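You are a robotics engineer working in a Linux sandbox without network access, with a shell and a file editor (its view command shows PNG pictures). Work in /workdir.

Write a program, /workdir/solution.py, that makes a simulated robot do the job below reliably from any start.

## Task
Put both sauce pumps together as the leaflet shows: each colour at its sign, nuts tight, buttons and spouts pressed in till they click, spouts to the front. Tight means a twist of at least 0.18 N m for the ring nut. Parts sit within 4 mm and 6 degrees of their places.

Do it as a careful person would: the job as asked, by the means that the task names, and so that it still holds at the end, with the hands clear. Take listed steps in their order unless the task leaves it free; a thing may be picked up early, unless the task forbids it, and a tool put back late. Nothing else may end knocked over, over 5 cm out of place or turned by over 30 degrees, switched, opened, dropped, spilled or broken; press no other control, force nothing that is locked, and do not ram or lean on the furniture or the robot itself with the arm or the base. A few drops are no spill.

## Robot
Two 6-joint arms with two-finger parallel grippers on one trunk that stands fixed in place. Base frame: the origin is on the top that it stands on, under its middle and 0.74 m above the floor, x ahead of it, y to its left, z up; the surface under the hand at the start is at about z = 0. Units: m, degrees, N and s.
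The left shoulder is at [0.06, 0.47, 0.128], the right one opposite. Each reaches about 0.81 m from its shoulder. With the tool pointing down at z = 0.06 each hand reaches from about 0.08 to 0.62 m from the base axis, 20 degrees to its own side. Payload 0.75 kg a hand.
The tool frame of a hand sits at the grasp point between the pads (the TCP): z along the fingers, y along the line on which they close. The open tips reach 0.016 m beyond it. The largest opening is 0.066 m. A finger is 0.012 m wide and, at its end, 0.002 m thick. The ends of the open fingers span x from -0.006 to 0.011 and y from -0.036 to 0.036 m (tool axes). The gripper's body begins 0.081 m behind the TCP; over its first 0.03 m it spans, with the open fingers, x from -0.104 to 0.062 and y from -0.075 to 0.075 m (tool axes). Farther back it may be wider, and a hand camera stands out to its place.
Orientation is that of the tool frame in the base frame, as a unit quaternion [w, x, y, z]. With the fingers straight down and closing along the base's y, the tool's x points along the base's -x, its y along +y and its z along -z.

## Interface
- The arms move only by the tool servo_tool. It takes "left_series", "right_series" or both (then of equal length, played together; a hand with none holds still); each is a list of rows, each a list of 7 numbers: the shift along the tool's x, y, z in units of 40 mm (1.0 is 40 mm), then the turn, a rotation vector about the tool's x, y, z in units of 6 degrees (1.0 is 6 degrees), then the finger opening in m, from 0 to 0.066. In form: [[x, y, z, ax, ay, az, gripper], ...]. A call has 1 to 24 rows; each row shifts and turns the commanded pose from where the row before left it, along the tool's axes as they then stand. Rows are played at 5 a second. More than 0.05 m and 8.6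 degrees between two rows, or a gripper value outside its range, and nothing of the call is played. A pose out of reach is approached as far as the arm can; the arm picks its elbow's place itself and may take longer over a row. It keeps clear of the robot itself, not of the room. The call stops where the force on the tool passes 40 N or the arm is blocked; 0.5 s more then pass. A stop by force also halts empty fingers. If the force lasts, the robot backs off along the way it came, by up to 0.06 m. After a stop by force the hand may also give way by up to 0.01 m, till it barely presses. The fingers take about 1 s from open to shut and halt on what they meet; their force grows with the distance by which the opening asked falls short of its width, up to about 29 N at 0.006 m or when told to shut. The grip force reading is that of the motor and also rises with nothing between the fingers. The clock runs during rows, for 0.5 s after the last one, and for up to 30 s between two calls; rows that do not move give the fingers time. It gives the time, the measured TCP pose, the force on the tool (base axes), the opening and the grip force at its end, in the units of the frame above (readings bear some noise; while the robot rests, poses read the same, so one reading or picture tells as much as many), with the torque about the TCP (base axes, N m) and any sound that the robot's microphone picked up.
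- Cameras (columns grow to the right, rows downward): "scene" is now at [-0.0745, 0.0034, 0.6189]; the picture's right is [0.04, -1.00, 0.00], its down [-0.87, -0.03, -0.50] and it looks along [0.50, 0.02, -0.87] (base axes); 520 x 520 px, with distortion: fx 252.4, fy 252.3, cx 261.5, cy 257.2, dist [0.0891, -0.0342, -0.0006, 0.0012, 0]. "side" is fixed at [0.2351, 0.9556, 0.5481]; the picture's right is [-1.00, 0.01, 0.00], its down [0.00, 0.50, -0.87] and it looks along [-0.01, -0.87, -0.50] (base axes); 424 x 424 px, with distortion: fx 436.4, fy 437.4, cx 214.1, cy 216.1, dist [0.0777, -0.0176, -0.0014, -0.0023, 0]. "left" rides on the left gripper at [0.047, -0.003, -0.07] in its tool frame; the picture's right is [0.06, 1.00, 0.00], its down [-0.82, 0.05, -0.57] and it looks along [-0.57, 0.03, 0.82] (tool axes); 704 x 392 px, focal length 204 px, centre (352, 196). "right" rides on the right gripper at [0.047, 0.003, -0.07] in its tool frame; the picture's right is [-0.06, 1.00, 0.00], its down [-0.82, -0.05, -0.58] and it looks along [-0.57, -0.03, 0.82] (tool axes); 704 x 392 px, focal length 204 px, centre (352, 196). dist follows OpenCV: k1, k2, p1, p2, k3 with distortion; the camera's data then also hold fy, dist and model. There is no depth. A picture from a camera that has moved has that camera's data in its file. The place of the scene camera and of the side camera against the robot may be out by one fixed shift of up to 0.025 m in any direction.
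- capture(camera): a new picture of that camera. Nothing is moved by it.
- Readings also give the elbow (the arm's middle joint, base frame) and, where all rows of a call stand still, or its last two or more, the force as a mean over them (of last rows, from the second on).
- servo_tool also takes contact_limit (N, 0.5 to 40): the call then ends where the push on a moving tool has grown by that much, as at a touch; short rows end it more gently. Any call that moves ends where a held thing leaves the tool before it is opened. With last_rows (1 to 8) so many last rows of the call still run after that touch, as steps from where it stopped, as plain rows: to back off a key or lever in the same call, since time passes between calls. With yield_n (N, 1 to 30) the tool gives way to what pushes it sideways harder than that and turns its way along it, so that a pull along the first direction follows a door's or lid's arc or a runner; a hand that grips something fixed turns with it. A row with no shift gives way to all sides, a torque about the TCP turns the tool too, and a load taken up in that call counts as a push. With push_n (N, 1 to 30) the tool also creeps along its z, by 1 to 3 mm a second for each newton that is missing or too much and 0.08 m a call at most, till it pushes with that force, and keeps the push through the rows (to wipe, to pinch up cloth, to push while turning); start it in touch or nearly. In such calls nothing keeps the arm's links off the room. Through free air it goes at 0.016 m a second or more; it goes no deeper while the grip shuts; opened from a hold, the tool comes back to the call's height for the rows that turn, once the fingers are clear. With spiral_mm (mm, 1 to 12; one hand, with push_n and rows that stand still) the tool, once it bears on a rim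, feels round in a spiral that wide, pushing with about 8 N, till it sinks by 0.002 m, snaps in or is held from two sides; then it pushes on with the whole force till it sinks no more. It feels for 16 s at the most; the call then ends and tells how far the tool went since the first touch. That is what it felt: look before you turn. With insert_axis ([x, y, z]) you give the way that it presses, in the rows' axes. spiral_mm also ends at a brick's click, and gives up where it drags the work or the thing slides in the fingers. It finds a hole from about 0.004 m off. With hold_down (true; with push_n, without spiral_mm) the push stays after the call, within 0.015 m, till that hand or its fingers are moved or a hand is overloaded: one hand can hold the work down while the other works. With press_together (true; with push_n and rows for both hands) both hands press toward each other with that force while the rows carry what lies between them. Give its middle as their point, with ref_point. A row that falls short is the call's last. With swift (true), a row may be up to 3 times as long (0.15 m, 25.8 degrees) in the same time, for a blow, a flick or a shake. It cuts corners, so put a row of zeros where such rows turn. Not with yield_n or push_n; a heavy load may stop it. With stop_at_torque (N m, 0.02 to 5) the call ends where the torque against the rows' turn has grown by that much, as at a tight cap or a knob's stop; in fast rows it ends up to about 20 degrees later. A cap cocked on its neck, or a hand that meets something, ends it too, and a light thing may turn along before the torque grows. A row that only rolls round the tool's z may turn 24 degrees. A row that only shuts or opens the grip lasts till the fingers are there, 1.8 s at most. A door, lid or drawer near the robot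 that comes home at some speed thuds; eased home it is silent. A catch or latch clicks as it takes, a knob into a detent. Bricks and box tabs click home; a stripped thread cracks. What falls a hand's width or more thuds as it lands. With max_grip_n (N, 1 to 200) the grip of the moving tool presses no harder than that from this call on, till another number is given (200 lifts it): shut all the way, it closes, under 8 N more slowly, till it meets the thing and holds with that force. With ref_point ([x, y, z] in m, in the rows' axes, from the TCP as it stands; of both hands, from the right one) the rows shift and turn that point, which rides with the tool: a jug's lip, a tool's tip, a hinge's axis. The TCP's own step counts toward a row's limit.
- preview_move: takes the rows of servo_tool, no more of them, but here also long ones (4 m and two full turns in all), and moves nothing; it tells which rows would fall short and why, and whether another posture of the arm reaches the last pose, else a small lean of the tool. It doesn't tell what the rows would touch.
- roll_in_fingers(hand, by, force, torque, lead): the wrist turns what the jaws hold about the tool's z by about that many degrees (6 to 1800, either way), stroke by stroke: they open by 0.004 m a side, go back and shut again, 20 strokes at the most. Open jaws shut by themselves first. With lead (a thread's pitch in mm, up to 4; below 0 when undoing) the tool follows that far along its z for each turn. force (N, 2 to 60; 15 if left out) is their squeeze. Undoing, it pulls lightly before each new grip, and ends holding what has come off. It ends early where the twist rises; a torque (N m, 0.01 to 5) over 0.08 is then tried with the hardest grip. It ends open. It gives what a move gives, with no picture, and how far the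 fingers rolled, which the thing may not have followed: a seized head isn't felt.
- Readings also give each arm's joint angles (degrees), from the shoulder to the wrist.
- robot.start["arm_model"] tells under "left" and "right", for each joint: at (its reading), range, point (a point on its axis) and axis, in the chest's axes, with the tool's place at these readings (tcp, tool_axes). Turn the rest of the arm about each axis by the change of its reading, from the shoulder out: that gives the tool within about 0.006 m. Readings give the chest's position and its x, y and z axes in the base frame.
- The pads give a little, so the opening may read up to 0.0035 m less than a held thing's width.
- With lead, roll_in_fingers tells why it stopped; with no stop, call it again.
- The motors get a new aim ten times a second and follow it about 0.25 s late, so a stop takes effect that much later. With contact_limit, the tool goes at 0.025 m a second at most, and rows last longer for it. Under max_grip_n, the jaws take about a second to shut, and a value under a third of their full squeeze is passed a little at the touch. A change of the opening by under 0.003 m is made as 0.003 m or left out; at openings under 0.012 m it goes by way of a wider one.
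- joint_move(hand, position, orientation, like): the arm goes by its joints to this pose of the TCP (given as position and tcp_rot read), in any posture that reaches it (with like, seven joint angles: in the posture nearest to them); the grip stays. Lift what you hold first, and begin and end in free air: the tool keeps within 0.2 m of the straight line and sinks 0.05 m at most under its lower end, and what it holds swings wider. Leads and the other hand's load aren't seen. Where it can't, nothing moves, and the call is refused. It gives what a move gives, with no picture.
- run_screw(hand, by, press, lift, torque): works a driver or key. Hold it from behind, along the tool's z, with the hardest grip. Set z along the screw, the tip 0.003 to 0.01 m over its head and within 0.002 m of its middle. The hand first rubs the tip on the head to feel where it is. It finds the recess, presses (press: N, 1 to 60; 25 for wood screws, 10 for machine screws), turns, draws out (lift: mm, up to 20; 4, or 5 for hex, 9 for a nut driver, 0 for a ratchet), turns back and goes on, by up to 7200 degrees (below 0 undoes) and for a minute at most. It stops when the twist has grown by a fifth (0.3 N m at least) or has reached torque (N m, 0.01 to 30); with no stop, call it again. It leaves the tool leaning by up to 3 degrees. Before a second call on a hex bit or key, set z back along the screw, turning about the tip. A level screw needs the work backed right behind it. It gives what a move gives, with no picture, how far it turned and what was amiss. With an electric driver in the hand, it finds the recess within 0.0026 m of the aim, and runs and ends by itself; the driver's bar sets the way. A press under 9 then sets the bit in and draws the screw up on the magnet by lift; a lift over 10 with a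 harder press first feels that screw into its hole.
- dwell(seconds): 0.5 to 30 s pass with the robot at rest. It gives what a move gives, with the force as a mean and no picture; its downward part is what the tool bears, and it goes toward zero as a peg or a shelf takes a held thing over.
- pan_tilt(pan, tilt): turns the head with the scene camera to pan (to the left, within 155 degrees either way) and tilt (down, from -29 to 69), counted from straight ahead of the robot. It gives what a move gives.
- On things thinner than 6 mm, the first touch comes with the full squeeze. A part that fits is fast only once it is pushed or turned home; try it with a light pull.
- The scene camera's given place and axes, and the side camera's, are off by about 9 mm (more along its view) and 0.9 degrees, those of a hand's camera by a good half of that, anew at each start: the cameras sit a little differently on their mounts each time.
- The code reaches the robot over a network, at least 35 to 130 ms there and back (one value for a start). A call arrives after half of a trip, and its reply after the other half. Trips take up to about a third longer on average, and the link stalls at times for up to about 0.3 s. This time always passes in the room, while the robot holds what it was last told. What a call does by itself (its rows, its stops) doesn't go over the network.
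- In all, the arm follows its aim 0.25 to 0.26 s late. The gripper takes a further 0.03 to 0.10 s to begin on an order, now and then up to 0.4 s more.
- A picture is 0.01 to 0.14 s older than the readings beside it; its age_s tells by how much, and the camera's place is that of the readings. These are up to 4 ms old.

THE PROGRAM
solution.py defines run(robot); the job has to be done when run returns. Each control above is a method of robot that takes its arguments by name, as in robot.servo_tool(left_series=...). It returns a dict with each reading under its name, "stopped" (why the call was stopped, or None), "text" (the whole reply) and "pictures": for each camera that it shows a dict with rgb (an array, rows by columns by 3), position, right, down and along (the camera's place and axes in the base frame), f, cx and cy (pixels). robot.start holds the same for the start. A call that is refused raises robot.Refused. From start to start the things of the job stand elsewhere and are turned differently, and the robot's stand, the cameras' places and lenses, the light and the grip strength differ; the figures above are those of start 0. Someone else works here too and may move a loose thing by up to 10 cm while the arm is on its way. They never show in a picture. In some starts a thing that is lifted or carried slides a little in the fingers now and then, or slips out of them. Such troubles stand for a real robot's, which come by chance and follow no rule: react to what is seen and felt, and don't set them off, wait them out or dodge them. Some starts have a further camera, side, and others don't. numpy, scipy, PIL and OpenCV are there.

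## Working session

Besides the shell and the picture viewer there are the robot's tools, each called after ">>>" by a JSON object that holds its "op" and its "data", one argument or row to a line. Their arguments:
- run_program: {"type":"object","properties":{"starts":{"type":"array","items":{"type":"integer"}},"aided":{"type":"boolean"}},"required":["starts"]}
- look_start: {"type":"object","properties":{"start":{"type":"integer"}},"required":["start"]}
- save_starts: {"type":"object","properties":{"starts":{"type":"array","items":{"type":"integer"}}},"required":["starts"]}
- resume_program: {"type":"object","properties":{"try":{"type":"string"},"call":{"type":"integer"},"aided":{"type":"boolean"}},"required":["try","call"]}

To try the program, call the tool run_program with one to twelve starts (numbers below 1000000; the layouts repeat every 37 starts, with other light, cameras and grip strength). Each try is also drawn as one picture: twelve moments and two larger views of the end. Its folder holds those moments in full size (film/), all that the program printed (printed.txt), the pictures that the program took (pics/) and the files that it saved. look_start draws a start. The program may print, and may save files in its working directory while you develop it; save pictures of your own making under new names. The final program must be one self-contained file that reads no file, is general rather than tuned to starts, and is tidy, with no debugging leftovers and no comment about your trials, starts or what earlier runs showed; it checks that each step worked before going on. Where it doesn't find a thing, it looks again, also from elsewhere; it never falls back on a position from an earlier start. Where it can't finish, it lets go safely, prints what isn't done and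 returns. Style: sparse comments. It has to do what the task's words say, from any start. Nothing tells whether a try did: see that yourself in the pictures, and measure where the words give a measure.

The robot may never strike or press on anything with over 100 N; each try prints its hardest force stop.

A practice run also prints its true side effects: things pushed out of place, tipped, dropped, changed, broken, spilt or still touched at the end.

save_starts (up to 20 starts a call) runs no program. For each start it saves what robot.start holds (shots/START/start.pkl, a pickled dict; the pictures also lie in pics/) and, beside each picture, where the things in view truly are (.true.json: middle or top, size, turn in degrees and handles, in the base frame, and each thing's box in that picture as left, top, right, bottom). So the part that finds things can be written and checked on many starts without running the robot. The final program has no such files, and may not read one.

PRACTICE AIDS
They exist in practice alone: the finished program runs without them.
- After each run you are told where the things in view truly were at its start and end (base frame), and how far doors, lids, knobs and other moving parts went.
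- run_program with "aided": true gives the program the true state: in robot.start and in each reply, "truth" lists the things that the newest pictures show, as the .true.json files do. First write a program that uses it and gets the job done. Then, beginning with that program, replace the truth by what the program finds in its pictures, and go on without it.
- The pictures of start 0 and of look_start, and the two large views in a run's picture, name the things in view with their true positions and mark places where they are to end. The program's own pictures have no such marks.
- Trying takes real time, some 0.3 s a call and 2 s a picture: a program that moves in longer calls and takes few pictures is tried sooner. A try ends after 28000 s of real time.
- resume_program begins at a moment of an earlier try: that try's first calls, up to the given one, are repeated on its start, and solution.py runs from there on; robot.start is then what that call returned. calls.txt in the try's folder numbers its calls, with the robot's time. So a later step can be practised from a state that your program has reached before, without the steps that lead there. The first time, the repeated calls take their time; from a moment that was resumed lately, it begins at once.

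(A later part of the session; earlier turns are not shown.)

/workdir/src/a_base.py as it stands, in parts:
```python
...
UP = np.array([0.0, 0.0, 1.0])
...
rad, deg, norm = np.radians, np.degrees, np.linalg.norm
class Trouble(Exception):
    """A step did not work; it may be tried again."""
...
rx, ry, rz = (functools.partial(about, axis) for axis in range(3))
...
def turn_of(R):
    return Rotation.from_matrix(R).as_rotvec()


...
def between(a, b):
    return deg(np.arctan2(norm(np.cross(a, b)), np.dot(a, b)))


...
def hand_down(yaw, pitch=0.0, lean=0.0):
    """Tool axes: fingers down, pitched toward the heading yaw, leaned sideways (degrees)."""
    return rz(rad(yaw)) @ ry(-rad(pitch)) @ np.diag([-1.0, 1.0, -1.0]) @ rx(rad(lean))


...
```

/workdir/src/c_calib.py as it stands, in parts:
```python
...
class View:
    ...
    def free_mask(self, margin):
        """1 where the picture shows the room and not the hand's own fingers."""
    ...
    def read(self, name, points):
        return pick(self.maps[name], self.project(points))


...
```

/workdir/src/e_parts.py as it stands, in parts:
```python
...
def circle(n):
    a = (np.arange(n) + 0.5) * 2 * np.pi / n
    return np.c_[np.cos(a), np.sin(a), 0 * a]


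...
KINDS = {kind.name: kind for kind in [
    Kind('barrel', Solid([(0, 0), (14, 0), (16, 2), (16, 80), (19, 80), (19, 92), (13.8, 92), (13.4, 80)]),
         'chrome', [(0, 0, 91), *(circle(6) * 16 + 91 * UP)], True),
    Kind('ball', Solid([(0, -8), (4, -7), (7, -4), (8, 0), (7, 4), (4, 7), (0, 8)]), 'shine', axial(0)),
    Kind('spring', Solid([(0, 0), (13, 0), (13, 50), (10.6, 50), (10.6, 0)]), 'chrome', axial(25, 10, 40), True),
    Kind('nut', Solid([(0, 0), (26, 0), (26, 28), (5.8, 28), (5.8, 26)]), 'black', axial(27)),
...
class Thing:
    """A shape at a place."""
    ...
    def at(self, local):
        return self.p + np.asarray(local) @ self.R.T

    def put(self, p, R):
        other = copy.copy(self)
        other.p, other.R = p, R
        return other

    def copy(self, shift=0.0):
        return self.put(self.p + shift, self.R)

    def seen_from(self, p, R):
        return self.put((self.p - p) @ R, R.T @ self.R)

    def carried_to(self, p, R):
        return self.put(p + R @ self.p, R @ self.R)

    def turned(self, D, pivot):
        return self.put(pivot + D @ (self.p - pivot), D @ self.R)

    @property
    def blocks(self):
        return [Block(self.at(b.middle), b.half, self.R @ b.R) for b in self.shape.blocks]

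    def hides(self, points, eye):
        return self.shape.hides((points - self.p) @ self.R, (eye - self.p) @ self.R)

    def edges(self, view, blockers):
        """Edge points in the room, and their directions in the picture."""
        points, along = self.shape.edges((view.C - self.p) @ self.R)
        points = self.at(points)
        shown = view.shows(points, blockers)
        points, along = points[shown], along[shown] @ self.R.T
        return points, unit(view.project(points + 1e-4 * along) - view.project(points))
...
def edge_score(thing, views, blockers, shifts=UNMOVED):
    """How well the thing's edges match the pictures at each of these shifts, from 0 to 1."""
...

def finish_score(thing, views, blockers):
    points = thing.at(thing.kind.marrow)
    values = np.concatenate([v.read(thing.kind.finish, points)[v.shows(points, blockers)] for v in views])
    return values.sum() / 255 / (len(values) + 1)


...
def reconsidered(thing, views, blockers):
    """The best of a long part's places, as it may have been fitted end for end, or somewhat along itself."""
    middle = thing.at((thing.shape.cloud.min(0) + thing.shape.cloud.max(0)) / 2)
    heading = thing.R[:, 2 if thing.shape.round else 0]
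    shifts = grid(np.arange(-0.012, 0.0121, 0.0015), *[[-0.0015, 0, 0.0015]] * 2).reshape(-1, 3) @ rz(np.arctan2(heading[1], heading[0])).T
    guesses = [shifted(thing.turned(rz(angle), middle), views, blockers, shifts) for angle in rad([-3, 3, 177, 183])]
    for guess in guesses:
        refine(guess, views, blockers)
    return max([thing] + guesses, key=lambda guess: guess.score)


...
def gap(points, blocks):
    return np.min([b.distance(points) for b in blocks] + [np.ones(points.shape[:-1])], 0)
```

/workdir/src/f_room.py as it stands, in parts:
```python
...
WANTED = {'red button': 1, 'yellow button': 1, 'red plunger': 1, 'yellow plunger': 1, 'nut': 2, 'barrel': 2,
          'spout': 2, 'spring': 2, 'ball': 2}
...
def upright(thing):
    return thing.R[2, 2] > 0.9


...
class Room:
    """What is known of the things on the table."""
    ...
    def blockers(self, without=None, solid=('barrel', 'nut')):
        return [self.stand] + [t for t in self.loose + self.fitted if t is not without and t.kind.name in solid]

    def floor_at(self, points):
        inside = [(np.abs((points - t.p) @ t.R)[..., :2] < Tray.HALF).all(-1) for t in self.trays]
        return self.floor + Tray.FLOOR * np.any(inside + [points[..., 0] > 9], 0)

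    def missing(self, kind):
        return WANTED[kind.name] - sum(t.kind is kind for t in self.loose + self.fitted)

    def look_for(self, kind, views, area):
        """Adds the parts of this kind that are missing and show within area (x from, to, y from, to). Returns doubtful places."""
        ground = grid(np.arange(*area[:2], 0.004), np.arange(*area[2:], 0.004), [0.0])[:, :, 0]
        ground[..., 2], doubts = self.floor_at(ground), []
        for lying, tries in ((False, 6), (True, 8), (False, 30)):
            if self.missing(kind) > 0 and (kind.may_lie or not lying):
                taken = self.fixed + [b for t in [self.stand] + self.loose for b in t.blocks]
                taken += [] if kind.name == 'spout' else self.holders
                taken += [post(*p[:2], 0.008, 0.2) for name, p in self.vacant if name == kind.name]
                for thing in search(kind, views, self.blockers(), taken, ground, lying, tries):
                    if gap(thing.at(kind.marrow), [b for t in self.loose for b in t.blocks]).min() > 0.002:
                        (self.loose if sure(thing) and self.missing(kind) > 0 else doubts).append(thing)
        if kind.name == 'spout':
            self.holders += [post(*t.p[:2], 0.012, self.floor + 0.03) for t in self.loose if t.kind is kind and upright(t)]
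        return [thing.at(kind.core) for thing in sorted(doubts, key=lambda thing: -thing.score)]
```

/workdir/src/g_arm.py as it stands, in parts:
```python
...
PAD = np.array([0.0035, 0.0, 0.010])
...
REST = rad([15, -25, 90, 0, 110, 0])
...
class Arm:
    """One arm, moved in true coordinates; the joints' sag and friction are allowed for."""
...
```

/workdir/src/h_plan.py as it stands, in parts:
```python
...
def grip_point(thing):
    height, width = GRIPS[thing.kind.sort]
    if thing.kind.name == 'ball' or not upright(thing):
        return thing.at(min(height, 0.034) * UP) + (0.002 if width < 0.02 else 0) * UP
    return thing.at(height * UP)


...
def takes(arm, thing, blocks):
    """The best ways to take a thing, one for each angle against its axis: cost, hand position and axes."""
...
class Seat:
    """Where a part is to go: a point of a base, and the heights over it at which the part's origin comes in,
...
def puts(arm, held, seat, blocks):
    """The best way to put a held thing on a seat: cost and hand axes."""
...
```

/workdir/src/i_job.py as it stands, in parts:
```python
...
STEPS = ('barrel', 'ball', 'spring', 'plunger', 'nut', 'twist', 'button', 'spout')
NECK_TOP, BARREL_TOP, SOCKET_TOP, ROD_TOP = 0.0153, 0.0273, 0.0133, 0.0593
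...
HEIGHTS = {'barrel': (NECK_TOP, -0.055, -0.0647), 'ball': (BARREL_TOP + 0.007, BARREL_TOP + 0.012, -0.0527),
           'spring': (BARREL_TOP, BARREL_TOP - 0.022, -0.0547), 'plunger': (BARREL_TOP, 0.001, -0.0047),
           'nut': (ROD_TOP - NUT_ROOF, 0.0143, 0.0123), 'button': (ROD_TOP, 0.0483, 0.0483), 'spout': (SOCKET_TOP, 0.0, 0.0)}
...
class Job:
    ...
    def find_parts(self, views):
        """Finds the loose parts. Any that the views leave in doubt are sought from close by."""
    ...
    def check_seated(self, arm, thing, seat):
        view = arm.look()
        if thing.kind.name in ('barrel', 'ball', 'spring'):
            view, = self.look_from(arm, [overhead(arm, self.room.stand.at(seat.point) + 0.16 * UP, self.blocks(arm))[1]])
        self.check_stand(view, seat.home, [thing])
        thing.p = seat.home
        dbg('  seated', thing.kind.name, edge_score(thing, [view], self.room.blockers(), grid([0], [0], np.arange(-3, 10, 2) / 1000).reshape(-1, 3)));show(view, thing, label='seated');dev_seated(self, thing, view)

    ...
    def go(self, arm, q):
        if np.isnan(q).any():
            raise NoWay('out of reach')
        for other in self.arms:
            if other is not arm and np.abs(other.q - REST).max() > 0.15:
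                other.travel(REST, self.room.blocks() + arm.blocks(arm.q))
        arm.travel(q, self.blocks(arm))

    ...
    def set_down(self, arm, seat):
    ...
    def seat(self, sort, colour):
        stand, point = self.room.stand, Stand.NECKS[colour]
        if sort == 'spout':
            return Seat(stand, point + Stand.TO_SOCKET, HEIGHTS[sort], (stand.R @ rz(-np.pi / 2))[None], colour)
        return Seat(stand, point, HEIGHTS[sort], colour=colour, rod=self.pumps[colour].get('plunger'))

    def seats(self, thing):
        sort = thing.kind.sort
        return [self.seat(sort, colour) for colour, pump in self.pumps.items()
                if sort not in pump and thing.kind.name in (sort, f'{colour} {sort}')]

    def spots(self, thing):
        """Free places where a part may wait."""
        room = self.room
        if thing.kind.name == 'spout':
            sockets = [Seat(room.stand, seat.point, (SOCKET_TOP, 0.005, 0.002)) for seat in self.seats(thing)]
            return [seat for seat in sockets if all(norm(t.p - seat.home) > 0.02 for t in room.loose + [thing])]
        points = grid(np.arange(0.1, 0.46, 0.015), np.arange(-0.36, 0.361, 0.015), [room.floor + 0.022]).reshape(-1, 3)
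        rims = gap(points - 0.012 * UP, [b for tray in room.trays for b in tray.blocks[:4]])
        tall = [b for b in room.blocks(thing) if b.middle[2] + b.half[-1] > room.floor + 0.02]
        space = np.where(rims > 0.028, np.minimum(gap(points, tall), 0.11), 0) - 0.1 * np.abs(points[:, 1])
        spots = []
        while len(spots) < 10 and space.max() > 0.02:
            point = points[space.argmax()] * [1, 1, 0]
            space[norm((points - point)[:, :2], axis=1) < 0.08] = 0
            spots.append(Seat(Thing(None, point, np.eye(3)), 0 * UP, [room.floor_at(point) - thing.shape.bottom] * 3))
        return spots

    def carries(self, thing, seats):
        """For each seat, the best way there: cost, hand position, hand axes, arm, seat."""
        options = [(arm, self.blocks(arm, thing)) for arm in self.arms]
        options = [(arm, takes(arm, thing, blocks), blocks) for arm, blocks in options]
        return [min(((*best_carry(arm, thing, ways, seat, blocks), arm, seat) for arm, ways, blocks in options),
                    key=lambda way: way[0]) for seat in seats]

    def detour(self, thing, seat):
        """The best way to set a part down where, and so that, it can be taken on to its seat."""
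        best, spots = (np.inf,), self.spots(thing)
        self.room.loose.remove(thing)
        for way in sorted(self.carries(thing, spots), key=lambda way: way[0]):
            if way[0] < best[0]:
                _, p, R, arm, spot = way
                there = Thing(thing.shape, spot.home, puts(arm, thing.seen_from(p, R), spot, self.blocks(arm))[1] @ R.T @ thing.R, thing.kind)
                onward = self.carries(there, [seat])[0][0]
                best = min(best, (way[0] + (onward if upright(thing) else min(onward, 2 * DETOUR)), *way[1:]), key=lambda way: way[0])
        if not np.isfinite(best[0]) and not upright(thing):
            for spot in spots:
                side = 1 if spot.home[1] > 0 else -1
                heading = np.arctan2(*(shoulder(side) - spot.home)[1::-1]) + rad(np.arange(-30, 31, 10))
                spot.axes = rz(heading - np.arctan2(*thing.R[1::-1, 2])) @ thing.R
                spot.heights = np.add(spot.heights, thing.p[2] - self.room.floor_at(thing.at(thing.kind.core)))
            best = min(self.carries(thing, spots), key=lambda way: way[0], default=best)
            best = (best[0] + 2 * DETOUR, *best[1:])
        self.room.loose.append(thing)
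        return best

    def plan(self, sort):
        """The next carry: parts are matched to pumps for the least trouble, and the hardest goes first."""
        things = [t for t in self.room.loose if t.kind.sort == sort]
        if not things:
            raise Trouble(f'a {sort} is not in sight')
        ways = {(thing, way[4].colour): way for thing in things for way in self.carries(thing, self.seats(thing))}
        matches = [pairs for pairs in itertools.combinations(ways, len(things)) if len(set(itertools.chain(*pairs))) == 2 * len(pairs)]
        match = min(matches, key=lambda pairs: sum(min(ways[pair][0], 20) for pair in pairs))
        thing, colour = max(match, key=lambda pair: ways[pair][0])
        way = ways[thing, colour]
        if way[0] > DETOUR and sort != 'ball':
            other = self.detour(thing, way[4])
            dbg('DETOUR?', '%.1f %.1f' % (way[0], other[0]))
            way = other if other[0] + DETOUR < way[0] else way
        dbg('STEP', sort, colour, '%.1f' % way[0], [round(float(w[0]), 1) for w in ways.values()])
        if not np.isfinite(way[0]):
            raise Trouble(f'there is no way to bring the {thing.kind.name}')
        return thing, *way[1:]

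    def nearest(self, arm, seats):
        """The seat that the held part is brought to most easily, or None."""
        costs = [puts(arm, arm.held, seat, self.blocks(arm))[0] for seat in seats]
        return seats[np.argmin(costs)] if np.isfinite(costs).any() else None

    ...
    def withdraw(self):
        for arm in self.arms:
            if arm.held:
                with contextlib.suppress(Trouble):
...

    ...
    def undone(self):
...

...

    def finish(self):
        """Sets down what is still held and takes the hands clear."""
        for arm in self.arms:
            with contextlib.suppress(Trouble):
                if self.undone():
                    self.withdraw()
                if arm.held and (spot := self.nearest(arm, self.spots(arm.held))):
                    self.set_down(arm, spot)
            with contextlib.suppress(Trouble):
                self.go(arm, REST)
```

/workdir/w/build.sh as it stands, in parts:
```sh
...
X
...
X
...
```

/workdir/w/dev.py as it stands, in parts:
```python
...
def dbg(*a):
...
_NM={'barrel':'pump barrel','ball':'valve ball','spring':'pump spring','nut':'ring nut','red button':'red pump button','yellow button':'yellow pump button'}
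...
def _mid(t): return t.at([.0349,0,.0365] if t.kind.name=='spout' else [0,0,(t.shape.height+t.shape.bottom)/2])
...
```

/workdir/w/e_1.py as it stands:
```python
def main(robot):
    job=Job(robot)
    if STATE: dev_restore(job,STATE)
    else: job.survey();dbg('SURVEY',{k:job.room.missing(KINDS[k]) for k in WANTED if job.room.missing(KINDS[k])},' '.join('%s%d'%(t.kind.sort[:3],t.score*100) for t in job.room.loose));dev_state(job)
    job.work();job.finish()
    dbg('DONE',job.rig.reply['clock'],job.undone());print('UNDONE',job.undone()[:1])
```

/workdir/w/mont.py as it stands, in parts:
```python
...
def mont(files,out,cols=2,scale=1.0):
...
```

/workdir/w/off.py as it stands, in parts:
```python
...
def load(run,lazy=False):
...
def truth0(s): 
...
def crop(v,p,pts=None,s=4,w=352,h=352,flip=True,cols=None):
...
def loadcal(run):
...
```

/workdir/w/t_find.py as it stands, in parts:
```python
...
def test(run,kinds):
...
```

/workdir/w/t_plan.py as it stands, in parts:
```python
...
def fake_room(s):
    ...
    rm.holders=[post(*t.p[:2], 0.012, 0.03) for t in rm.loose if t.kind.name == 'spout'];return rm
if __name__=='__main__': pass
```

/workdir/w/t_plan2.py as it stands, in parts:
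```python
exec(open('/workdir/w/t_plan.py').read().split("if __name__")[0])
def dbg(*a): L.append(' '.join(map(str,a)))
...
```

```bash
cd /workdir; export OMP_NUM_THREADS=1; cat > w/t23.py <<'X'
exec(open('/workdir/w/t_plan.py').read().split("if __name__")[0])
class RB: start=None
Arm.q=property(lambda s:REST)
for s in map(int,sys.argv[1].split(',')):
    job=Job(RB);job.room=rm=fake_room(s)
    t=[t for t in rm.loose if not upright(t)][0]
    rm.loose=[x for x in rm.loose if STEPS.index(x.kind.sort)>=STEPS.index(t.kind.sort)]
    print(s,t.kind.name,t.p,'axis',t.R[:,2],'stand',rm.stand.p[:2],'%.0f'%deg(turn_of(rm.stand.R)[2]),'trays',[x.p[:2] for x in rm.trays])
    for arm in job.arms: print('  takes',arm.name,[('%.1f'%c,int(between(R[:,2],-t.R[:,2]))) for c,p,R in takes(arm,t,job.blocks(arm,t))])
    sp=job.spots(t);print('  spots',[x.home[:2] for x in sp])
    for arm in job.arms:
      for ang in (45,55):
        R=t.R@hand_down(0,ang);h=t.seen_from(grip_point(t)-R@PAD,R)
        print('  puts',arm.name,ang,[round(float(puts(arm,h,x,job.blocks(arm,t))[0]),1) for x in sp])
X
python3 w/t23.py 2,14,30,31,26
```

```text
2 spring [0.4  0.09 0.01] axis [-1. -0.  0.] stand [ 0.23 -0.05] 179 trays [array([ 0.33, -0.3 ])]
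  takes left [('1.5', 104), ('3.1', 104)]
  takes right []
  spots [array([0.12, 0.14]), array([0.15, 0.21]), array([0.44, 0.06]), array([ 0.1 , -0.24]), array([ 0.44, -0.03]), array([0.21, 0.12]), array([0.44, 0.29]), array([ 0.44, -0.12]), array([ 0.4 , -0.21]), array([0.37, 0.09])]
  puts left 45 [0.8, 0.8, 0.9, inf, 0.8, 0.8, 0.8, 13.6, inf, 1.4]
  puts left 55 [1.1, 1.1, 1.5, inf, 1.1, 1.1, 1.1, 2.5, inf, 1.9]
  puts right 45 [2.1, 0.7, 1.0, 0.8, 0.8, inf, inf, 0.7, 0.8, inf]
  puts right 55 [5.2, 3.0, 1.3, 1.2, 1.1, inf, inf, 1.1, 1.3, inf]
14 spring [0.17 0.35 0.01] axis [0.17 0.98 0.  ] stand [ 0.3  -0.03] 47 trays [array([0.34, 0.27])]
  takes left [('8.9', 104), ('12.1', 104)]
  takes right []
  spots [array([0.15, 0.09]), array([ 0.44, -0.13]), array([0.1 , 0.17]), array([ 0.1 , -0.16]), array([0.17, 0.2 ]), array([ 0.13, -0.24]), array([0.12, 0.26]), array([ 0.44, -0.3 ]), array([0.22, 0.12]), array([0.13, 0.  ])]
  puts left 45 [0.8, inf, 0.8, inf, 0.9, 0.8, 0.8, inf, 0.8, 0.9]
  puts left 55 [1.1, inf, 1.1, inf, 1.2, 1.6, 1.2, inf, 1.1, 1.2]
  puts right 45 [1.7, 0.7, 0.7, 0.8, 0.8, 0.8, 1.1, 0.8, 0.8, inf]
  puts right 55 [2.7, 1.1, 1.3, 1.2, 1.3, 1.2, 1.3, 1.2, 1.9, 10.0]
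30 red plunger [ 0.49 -0.14  0.02] axis [ 0.86 -0.49 -0.16] stand [ 0.22 -0.04] -169 trays [array([0.34, 0.28])]
  takes left []
  takes right [('0.5', 104), ('0.5', 104), ('0.7', 90), ('0.7', 90)]
  spots [array([0.44, 0.03]), array([0.12, 0.14]), array([ 0.44, -0.15]), array([0.19, 0.17]), array([ 0.42, -0.22]), array([0.1 , 0.23]), array([ 0.44, -0.06]), array([ 0.13, -0.24]), array([0.4 , 0.11]), array([0.17, 0.26])]
  puts left 45 [0.7, 0.8, 2.8, 0.8, inf, 0.8, 0.8, inf, 1.0, 0.8]
  puts left 55 [1.1, 1.1, inf, 1.1, inf, 1.2, 1.1, inf, 1.9, 1.2]
  puts right 45 [0.8, 13.0, 0.7, 1.1, 0.8, 0.7, 0.7, 0.8, 2.2, 1.3]
  puts right 55 [1.1, inf, 1.1, inf, 1.1, 4.4, 1.1, 1.2, 1.9, 1.6]
31 red plunger [ 0.53 -0.49  0.02] axis [-0.27 -0.95 -0.16] stand [ 0.23 -0.14] -165 trays [array([ 0.33, -0.45])]
  takes left []
  takes right [('0.4', 104), ('0.6', 90)]
  spots [array([0.17, 0.05]), array([0.13, 0.12]), array([ 0.44, -0.04]), array([0.1, 0.2]), array([0.44, 0.21]), array([ 0.44, -0.27]), array([0.42, 0.29]), array([0.27, 0.03]), array([0.16, 0.27]), array([0.34, 0.36])]
  puts left 45 [0.8, 0.8, 0.9, 0.8, 0.7, inf, 0.8, 0.7, 0.8, 0.8]
  puts left 55 [1.1, 1.1, 3.0, 1.1, 1.1, inf, 1.1, 1.1, 1.2, 1.1]
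  puts right 45 [1.1, 0.7, 0.7, 0.7, inf, 0.8, inf, 0.8, inf, inf]
  puts right 55 [2.5, 1.1, 1.1, 1.1, inf, 1.1, inf, 1.1, 1.5, inf]
26 yellow plunger [0.17 0.21 0.02] axis [-0.35  0.92 -0.16] stand [ 0.27 -0.04] 32 trays [array([0.34, 0.27])]
  takes left [('0.4', 104), ('0.6', 90), ('1.7', 76)]
  takes right []
  spots [array([0.15, 0.11]), array([ 0.43, -0.15]), array([0.1 , 0.18]), array([0.19, 0.18]), array([ 0.1 , -0.22]), array([ 0.43, -0.24]), array([0.13, 0.26]), array([0.43, 0.3 ]), array([0.44, 0.08]), array([ 0.17, -0.28])]
  puts left 45 [0.8, inf, 0.8, 0.8, 4.5, inf, 0.8, 0.8, 0.9, inf]
  puts left 55 [1.1, inf, 1.1, 1.1, inf, inf, 1.2, 1.1, 1.5, inf]
  puts right 45 [inf, 0.7, 0.7, 0.7, 0.9, 0.8, 1.0, inf, inf, 0.8]
  puts right 55 [inf, 1.1, 3.6, 1.2, 1.2, 1.1, 1.3, inf, inf, 1.2]
```

```bash
cd /workdir; export OMP_NUM_THREADS=1; cat > w/ed.py <<'X'
def sub(f,a,b,n=1):
    s=open('/workdir/src/'+f).read();assert s.count(a)>=1,(f,a);assert n!=1 or s.count(a)==1,(f,a,s.count(a));open('/workdir/src/'+f,'w').write(s.replace(a,b))
def cut(f,a,b,new):
    s=open('/workdir/src/'+f).read();assert s.count(a)==1,(f,a,s.count(a));i=s.index(a);j=s.index(b,i+1) if b else len(s);open('/workdir/src/'+f,'w').write(s[:i]+new+s[j:])
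X
python3 - <<'X'
exec(open('w/ed.py').read())
cut('i_job.py','    def detour(','    def plan(','''    def righting(self, thing, without=None):
        """The cost of taking a lying part at such a slant that it can be stood up."""
        return min([np.inf] + [cost for arm in self.arms for cost, _, R in takes(arm, thing, self.blocks(arm, without))
                               if R[:, 2] @ thing.R[:, 2] < -0.55])

    def beds(self, thing, spots):
        """Seats on which a lying part could be laid anew, each with the cost of standing it up from there."""
        beds, middle, rims = [], thing.middle, [b for tray in self.room.trays for b in tray.blocks[:4]]
        for spot, angle in itertools.product(spots, rad(np.arange(0, 360, 30))):
            there = thing.turned(rz(angle), middle).copy(spot.home - [*middle[:2], self.room.floor_at(middle)])
            if gap(there.at(thing.shape.cloud), rims).min() > 0.008:
                beds.append((self.righting(there), Seat(Thing(None, there.p, np.eye(3)), 0 * UP, (0, 0, 0), there.R[None])))
        return sorted(beds, key=lambda bed: bed[0])[:24]

    def detour(self, thing, seat):
        """The best way to set a part down where, and so that, it can be taken on to its seat."""
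        best, spots = (np.inf,), self.spots(thing)
        self.room.loose.remove(thing)
        for way in sorted(self.carries(thing, spots), key=lambda way: way[0]):
            if way[0] < best[0]:
                _, p, R, arm, spot = way
                there = thing.put(spot.home, puts(arm, thing.seen_from(p, R), spot, self.blocks(arm))[1] @ R.T @ thing.R)
                onward = self.carries(there, [seat])[0][0]
                best = min(best, (way[0] + (onward if upright(thing) else min(onward, 4)), *way[1:]), key=lambda way: way[0])
        if best[0] > 8 and not upright(thing) and (beds := self.beds(thing, spots)):
            for (onward, _), way in zip(beds, self.carries(thing, [bed for _, bed in beds])):
                best = min(best, (way[0] + onward + 5, *way[1:]), key=lambda way: way[0])
        self.room.loose.append(thing)
        return best

''')
sub('i_job.py','''            raise Trouble(f'a {sort} is not in sight')
''','''            raise Trouble(f'a {sort} is not in sight')
        for thing in things:
            if sort == 'spring' and not upright(thing):
                either = min(thing, thing.turned(rz(np.pi), thing.middle), key=lambda end: self.righting(end, thing))
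                thing.p, thing.R = either.p, either.R
''')
sub('e_parts.py','''    @property
    def blocks(self):''','''    @property
    def middle(self):
        return self.at((self.shape.cloud.min(0) + self.shape.cloud.max(0)) / 2)

    @property
    def blocks(self):''')
sub('e_parts.py','''    middle = thing.at((thing.shape.cloud.min(0) + thing.shape.cloud.max(0)) / 2)
    heading''','''    heading''')
sub('e_parts.py','thing.turned(rz(angle), middle), views','thing.turned(rz(angle), thing.middle), views')
X
python3 w/t_plan2.py 2,14,30 | cut -c1-400 & python3 w/t_plan2.py 31,26,15 | cut -c1-400; wait
```

```text
2 barL(14>14)1 barR(0>0)0 balR(-14>0)2 balL(0>8)1 *spr_L(-14>-14)8 spr_L(-46>44)4 sprR(0>0)0 pluL(14>14)0 pluR(0>0)0 nutL(8>8)1 nutR(0>0)1 butL(22>21)1 butR(0>0)0 spoR(0>0)2 spoL(0>0)1 18s
14 barL(8>8)1 barR(0>0)0 balL(0>0)1 balR(0>0)1 spr_L(-46>44)4 sprR(0>0)0 pluL(8>8)0 pluR(0>0)0 nutL(0>0)1 nutR(0>0)0 butL(14>14)1 butR(14>14)1 spoR(-8>-8)1 spoL(14>14)1 16s
30 barL(14>14)1 barR(0>0)0 balL(8>8)2 balR(0>0)1 sprL(8>7)1 sprR(0>0)1 *plu_R(-5>-5)8 *plu_R(55>-44)2 pluL(8>7)0 pluR(0>0)0 nutL(8>7)1 nutR(0>0)0 butL(14>14)1 butR(0>0)0 spoR(-8>-8)2 spoL(0>0)1 24s
31 barL(37>37)3 barR(0>0)0 balR(-14>0)3 balR(29>0)2 sprR(0>0)0 sprR(0>0)0 *plu_R(-5>-5)8 *plu_L(48>-50)2 pluR(29>29)2 pluR(0>0)0 nutL(29>29)2 nutR(0>0)1 butR(29>29)2 butR(0>0)0 spoR(-8>-7)7 spoL(22>22)3 28s
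26 barL(8>8)1 barR(0>0)0 balL(0>0)2 balR(-14>0)1 sprR(-14>-14)2 sprL(8>8)1 *plu_L(-5>-5)8 *plu_L(48>-50)3 pluR(-14>-14)1 pluL(7>7)0 nutL(0>0)1 nutR(0>0)0 butL(7>7)0 butR(8>8)0 spoR(0>0)2 spoL(15>14)1 21s
15 barR(8>8)1 barL(8>7)1 balL(0>0)3 balR(-8>0)2 sprR(8>8)1 sprL(0>0)0 *plu_L(41>-57)4 pluR(8>8)0 pluL(0>0)0 nutL(0>0)1 nutR(8>8)0 butL(14>14)1 butR(0>0)0 spoR(-7>-8)3 spoL(0>0)1 21s
```

```bash
cd /workdir; export OMP_NUM_THREADS=1; cat > w/t24.py <<'X'
exec(open('w/off.py').read())
ims={'barrel':[],'ball':[],'spring':[]}
for run in sys.argv[1:]:
    D,V=load(run,lazy=True)
    for v in V:
        s=getattr(v,'seated',None)
        if s and s[0] in ims:
            v.rgb=cv2.imread(v.file)[:,:,::-1].copy();c=np.r_[s[1][:2],s[3][2]-.0527]
            ims[s[0]].append(crop(v,c,None,3,140,140))
n=min(10,*(len(x) for x in ims.values()))
mont([i for k in ims for i in ims[k][:n]],'w/a.png',n,1)
X
python3 w/t24.py 027_start0 027_start1 027_start3 027_start10 027_start7 027_start6
```

```text
(no output)
```

View /workdir/w/a.png

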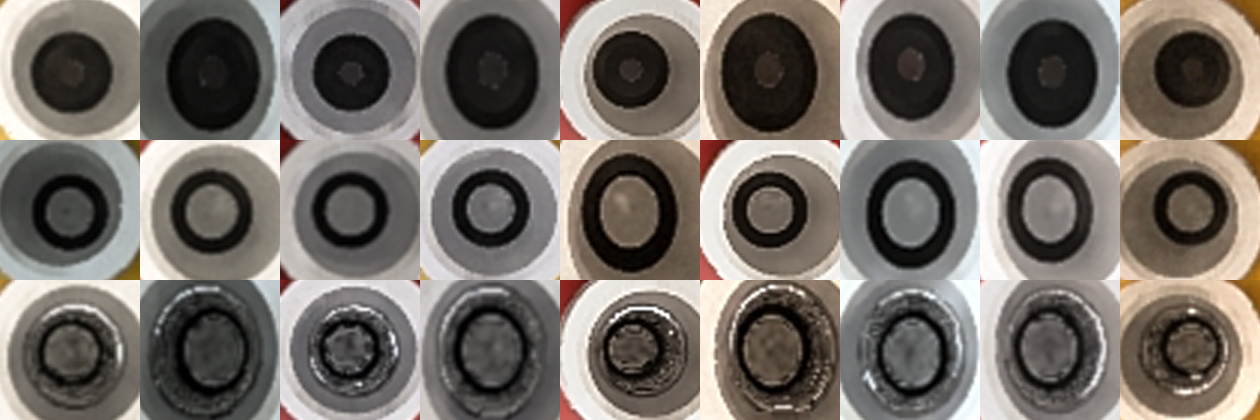

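```bash
cd /workdir; export OMP_NUM_THREADS=1; cat > w/t25.py <<'X'
exec(open('w/off.py').read())
out={'barrel':[],'ball':[],'spring':[]}
for run in sys.argv[1:]:
    D,V=load(run,lazy=True)
    for v in V:
        s=getattr(v,'seated',None)
        if s and s[0] in out:
            v.rgb=cv2.imread(v.file)[:,:,::-1].copy();v.free=v.free_mask(2);c=np.r_[s[1][:2],s[3][2]]
            a,b=(np.median(v.read('white',c+circle(24)*r-.0527*UP)) for r in(.0055,.0105))
            tx=np.median(v.read('texture',c+circle(36)*.0118-.0065*UP))
            out[s[0]].append('%.2f/%.1f'%(a/b,tx));del v.rgb,v.__dict__['maps']
for k in out: print(k,*out[k])
X
python3 w/t25.py 027_start0 027_start1 027_start3 027_start10 027_start7 027_start6 024_start0
```

```text
barrel 1.09/2.0 1.09/1.6 1.08/2.9 1.14/3.0 1.07/3.8 1.10/1.3 1.02/2.6 1.07/3.2 1.08/1.9 1.10/3.0 1.10/3.7 1.13/2.0 1.02/2.0 1.09/2.1
ball 2.48/2.8 2.12/2.5 2.57/3.0 2.33/3.0 2.82/1.4 2.31/3.9 2.56/3.3 2.02/1.9 2.27/2.2 2.39/2.8 2.36/3.1 2.13/2.6
spring 1.51/3.1 1.52/3.0 1.51/3.0 1.65/3.3 1.51/4.0 1.66/2.6 1.50/3.3 1.41/3.1 1.40/2.4 1.37/3.7 1.42/2.7
```

```bash
cd /workdir; export OMP_NUM_THREADS=1; python3 - <<'X'
s=open('w/t25.py').read()
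s=s.replace("tx=np.median(v.read('texture',c+circle(36)*.0118-.0065*UP))","w=v.read('white',c+circle(48)*np.array([.010,.011,.012])[:,None,None]-.0065*UP);tx=np.median(np.abs(np.diff(w,2)))*10")
open('w/t25.py','w').write(s)
X
python3 w/t25.py 027_start0 027_start1 027_start3 027_start10 027_start7 027_start6 024_start0
```

```text
barrel 1.09/0.9 1.09/1.1 1.08/1.0 1.14/0.9 1.07/1.2 1.10/1.6 1.02/0.9 1.07/1.0 1.08/1.3 1.10/0.8 1.10/0.9 1.13/1.1 1.02/0.9 1.09/1.0
ball 2.48/0.9 2.12/1.0 2.57/0.9 2.33/1.2 2.82/1.5 2.31/1.0 2.56/1.0 2.02/0.8 2.27/1.3 2.39/0.8 2.36/1.0 2.13/0.8
spring 1.51/2.7 1.52/3.8 1.51/4.3 1.65/3.2 1.51/3.3 1.66/4.8 1.50/4.6 1.41/3.0 1.40/4.0 1.37/3.3 1.42/3.3
```

```bash
cd /workdir; export OMP_NUM_THREADS=1; python3 - <<'X'
exec(open('w/ed.py').read())
sub('i_job.py','''        """Free places where a part may wait."""
        room = self.room
        if thing.kind.name == 'spout':
            sockets = [Seat(room.stand, seat.point, (SOCKET_TOP, 0.005, 0.002)) for seat in self.seats(thing)]
            return [seat for seat in sockets if all(norm(t.p - seat.home) > 0.02 for t in room.loose + [thing])]
        points''','''        """Free places where a part may wait; a spout stands up only in a socket."""
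        if thing.kind.name != 'spout':
            return self.table_spots(thing)
        sockets = [Seat(self.room.stand, seat.point, (SOCKET_TOP, 0.005, 0.002)) for seat in self.seats(thing)]
        return [seat for seat in sockets if all(norm(t.p - seat.home) > 0.02 for t in self.room.loose + [thing])]

    def table_spots(self, thing):
        room = self.room
        points''')
cut('i_job.py','    def finish(',None,'''    def finish(self):
        """Sets down what is still held and takes the hands clear."""
        for arm in self.arms:
            for places in (self.spots, self.table_spots, self.table_spots):
                with contextlib.suppress(Trouble):
                    if self.undone():
                        self.withdraw()
                    if arm.held and (spot := self.nearest(arm, places(arm.held))):
                        self.set_down(arm, spot)
            with contextlib.suppress(Trouble):
                self.go(arm, REST)


''')
sub('e_parts.py','''def finish_score(''','''def seated_score(thing, view, blockers):
    """Over 1 where the picture shows a part in its seat. Balls and springs are seen from right above, down in the barrel."""
    def rings(height, *radii):
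        return view.read('white', thing.p + height * UP + circle(48) * np.array(radii)[:, None, None])

    if thing.kind.name == 'ball':
        return np.median(rings(0, 0.0055)) / np.median(rings(0, 0.0105)) / 1.5
    if thing.kind.name == 'spring':
        coil, collar = (np.median(np.abs(np.diff(ring, 2))) for ring in (rings(0.048, 0.01, 0.011, 0.012), rings(0.082, 0.0165, 0.0175)))
        return coil / (collar + 0.05) / 1.4
    return edge_score(thing, [view], blockers, np.arange(-2, 3)[:, None] * UP / 1000).max() / 0.22


def finish_score(''')
sub('i_job.py',"dbg('  seated', thing.kind.name, edge_score","dbg('  seated', thing.kind.name, '%.2f' % seated_score(thing, view, self.room.blockers()), edge_score")
s=open('w/t25.py').read()
s=s.replace("out[s[0]].append('%.2f/%.1f'%(a/b,tx))","out[s[0]].append('%.2f/%.2f'%tuple(seated_score(Thing(KINDS[k].shape,c+HEIGHTS[k][2]*UP,np.eye(3),KINDS[k]),v,[]) for k in('ball','spring')))")
open('w/t25.py','w').write(s)
X
python3 w/t25.py 027_start0 027_start1 027_start3 027_start10 027_start7 027_start6 024_start0
cat > w/t26.py <<'X'
# survey perception on recorded runs, with the present code
exec(open('w/off.py').read())
exec(open('/workdir/w/dev.py').read().split('#END_RESTORE')[1])
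for run in sys.argv[1:]:
    D,V=loadcal(run);V=V[:34];t0=time.time();rm=Room(V,D['X']);d=rm.find_parts(V)
    T=truth0(D['start']);ts=[t for t in T if t['name']=='sauce stand'][0];off=rm.stand.p-np.r_[ts['centre'][:2],.1257];o=[]
    for t in rm.loose:
        C=[np.array(x['centre'])+off for x in T if x['name']==_NM.get(t.kind.name,t.kind.name)];e=min((_mid(t)-c for c in C),key=norm)
        o.append('%s%d'%(t.kind.sort[:3],t.score*100)+('(!%.0f,%.0f)'%(norm(e[:2])*1000,e[2]*1000) if norm(e[:2])>.009 or abs(e[2])>.004 else ''))
    print(run,len(rm.trays),*o,{k:(rm.missing(KINDS[k]),d[k][:3]) for k in WANTED if rm.missing(KINDS[k])},'%.0fs'%(time.time()-t0),flush=True)
X
python3 w/t26.py 027_start3 027_start7 027_start6 009_start2 009_start4 009_start5 009_start8 009_start14 & python3 w/t26.py 009_start15 009_start19 009_start21 009_start26 009_start29 009_start31 009_start34 027_start10; wait
```

```text
barrel 0.73/0.65 0.72/0.86 0.72/0.54 0.75/0.72 0.71/0.93 0.74/1.00 0.68/0.42 0.71/0.92 0.72/0.63 0.73/0.59 0.73/0.48 0.76/0.81 0.69/0.54 0.73/0.75
ball 1.64/0.77 1.43/0.78 1.73/0.53 1.55/0.76 1.90/0.81 1.54/0.84 1.71/0.89 1.35/0.62 1.50/0.47 1.60/0.64 1.58/0.68 1.43/0.63
spring 1.02/2.03 1.03/2.82 1.02/3.05 1.10/2.82 1.06/2.37 1.10/3.12 0.98/4.15 0.94/2.16 0.93/1.70 0.90/2.83 0.96/2.21
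027_start3 2 but70 but74 plu59 plu59 nut60 nut56 bar65 bar56 spo57 spo48 spr46 spr37 bal84 bal65 {} 10s
009_start15 2 but68 but75 plu63 plu56 nut57 nut50 bar67 bar62 spo54 spo51 spr42 spr38 bal76 bal74 {} 12s
009_start19 2 but71 but78 plu51 plu62 nut56 nut47 bar65 bar49 spo55 spo48 spr53 spr43 bal83 bal60 {} 11s
027_start7 2 but69 but79 plu57 plu48 nut61 nut61 bar72 bar52 spo51 spo41 spr39 bal69 bal69 {'spring': (1, [array([ 0.48, -0.55,  0.01]), array([ 0.3 , -0.44,  0.02]), array([ 0.21, -0.28,  0.03])])} 15s
009_start21 2 but67 but75 plu54 plu45 nut62 nut48 bar69 bar62 spo56 spo44 spr53 spr37 bal83 bal69 {} 11s
027_start6 2 but70 but75 plu64 plu62 nut52 nut51 bar66 bar64 spo55 spo44 spr49 spr38 bal78 bal72 {} 11s
009_start26 2 but73 but75 plu54 plu60 nut58 nut49 bar70 bar59 spo58 spo48 spr47 spr44 bal76 bal66 {} 12s
009_start29 2 but77 but71 plu52 plu39 nut64 nut48 bar59 bar57 spo51 spo50 spr43 spr42 bal59 {'ball': (1, [array([0.37, 0.28, 0.02]), array([0.37, 0.28, 0.02]), array([0.03, 0.68, 0.01])])} 17s
009_start2 2 but69 but73 plu59 plu53 nut50 nut49 bar69 bar64 spo57 spo49 spr56 spr26 bal83 {'ball': (1, [array([0.05, 0.66, 0.01]), array([0.05, 0.66, 0.01]), array([0.22, 0.15, 0.02])])} 28s
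009_start31 2 but66 but73 plu61 plu63 nut59 nut56 bar66 bar59 spo58 spo42 spr49 spr34 bal79 bal52 {} 10s
009_start4 2 but67 but73 plu62 plu54 nut60 nut59 bar68 bar60 spo56 spo53 spr51 spr41 bal70 {'ball': (1, [array([ 0.26, -0.51,  0.01]), array([ 0.26, -0.51,  0.01]), array([ 0.06, -0.59,  0.01])])} 12s
009_start34 2 but66 but71 plu54 plu55 nut57 nut43 bar65 bar60 spo52 spo45 spr47 spr36 bal83 {'ball': (1, [array([0.22, 0.23, 0.02]), array([0.22, 0.23, 0.02]), array([0.03, 0.67, 0.01])])} 12s
027_start10 2 but74 but70 plu60 plu60 nut65 nut54 bar65 bar61 spo58 spo52 spr54 spr50 bal83 bal80 {} 11s
009_start5 2 but71 but73 plu59 plu60 nut65 nut58 bar68 bar65 spo56 spo46 spr53 spr36 bal84 bal79 {} 26s
009_start8 2 but73 but72 plu44 plu60 nut63 nut50 bar71 bar69 spo49 spo46 spr46 spr38 bal78 bal62 {} 10s
009_start14 2 but75 but70 plu58 plu59 nut62 nut50 bar66 bar61 spo51 spo47 spr50 spr33 bal72 {'ball': (1, [array([0.46, 0.27, 0.01]), array([0.46, 0.27, 0.01]), array([0.03, 0.61, 0.01])])} 15s
```

```bash
cd /workdir; export OMP_NUM_THREADS=1; python3 - <<'X'
exec(open('w/ed.py').read())
sub('f_room.py','''        return [thing.at(kind.core) for thing in sorted(doubts, key=lambda thing: -thing.score)]
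''','''        places = [thing.at(kind.core) for thing in sorted(doubts, key=lambda thing: -thing.score)]
        return [place for k, place in enumerate(places) if all(norm(place - other) > 0.04 for other in places[:k])]
''')
X
bash w/build.sh w/e_1.py
```

```text
(no output)
```

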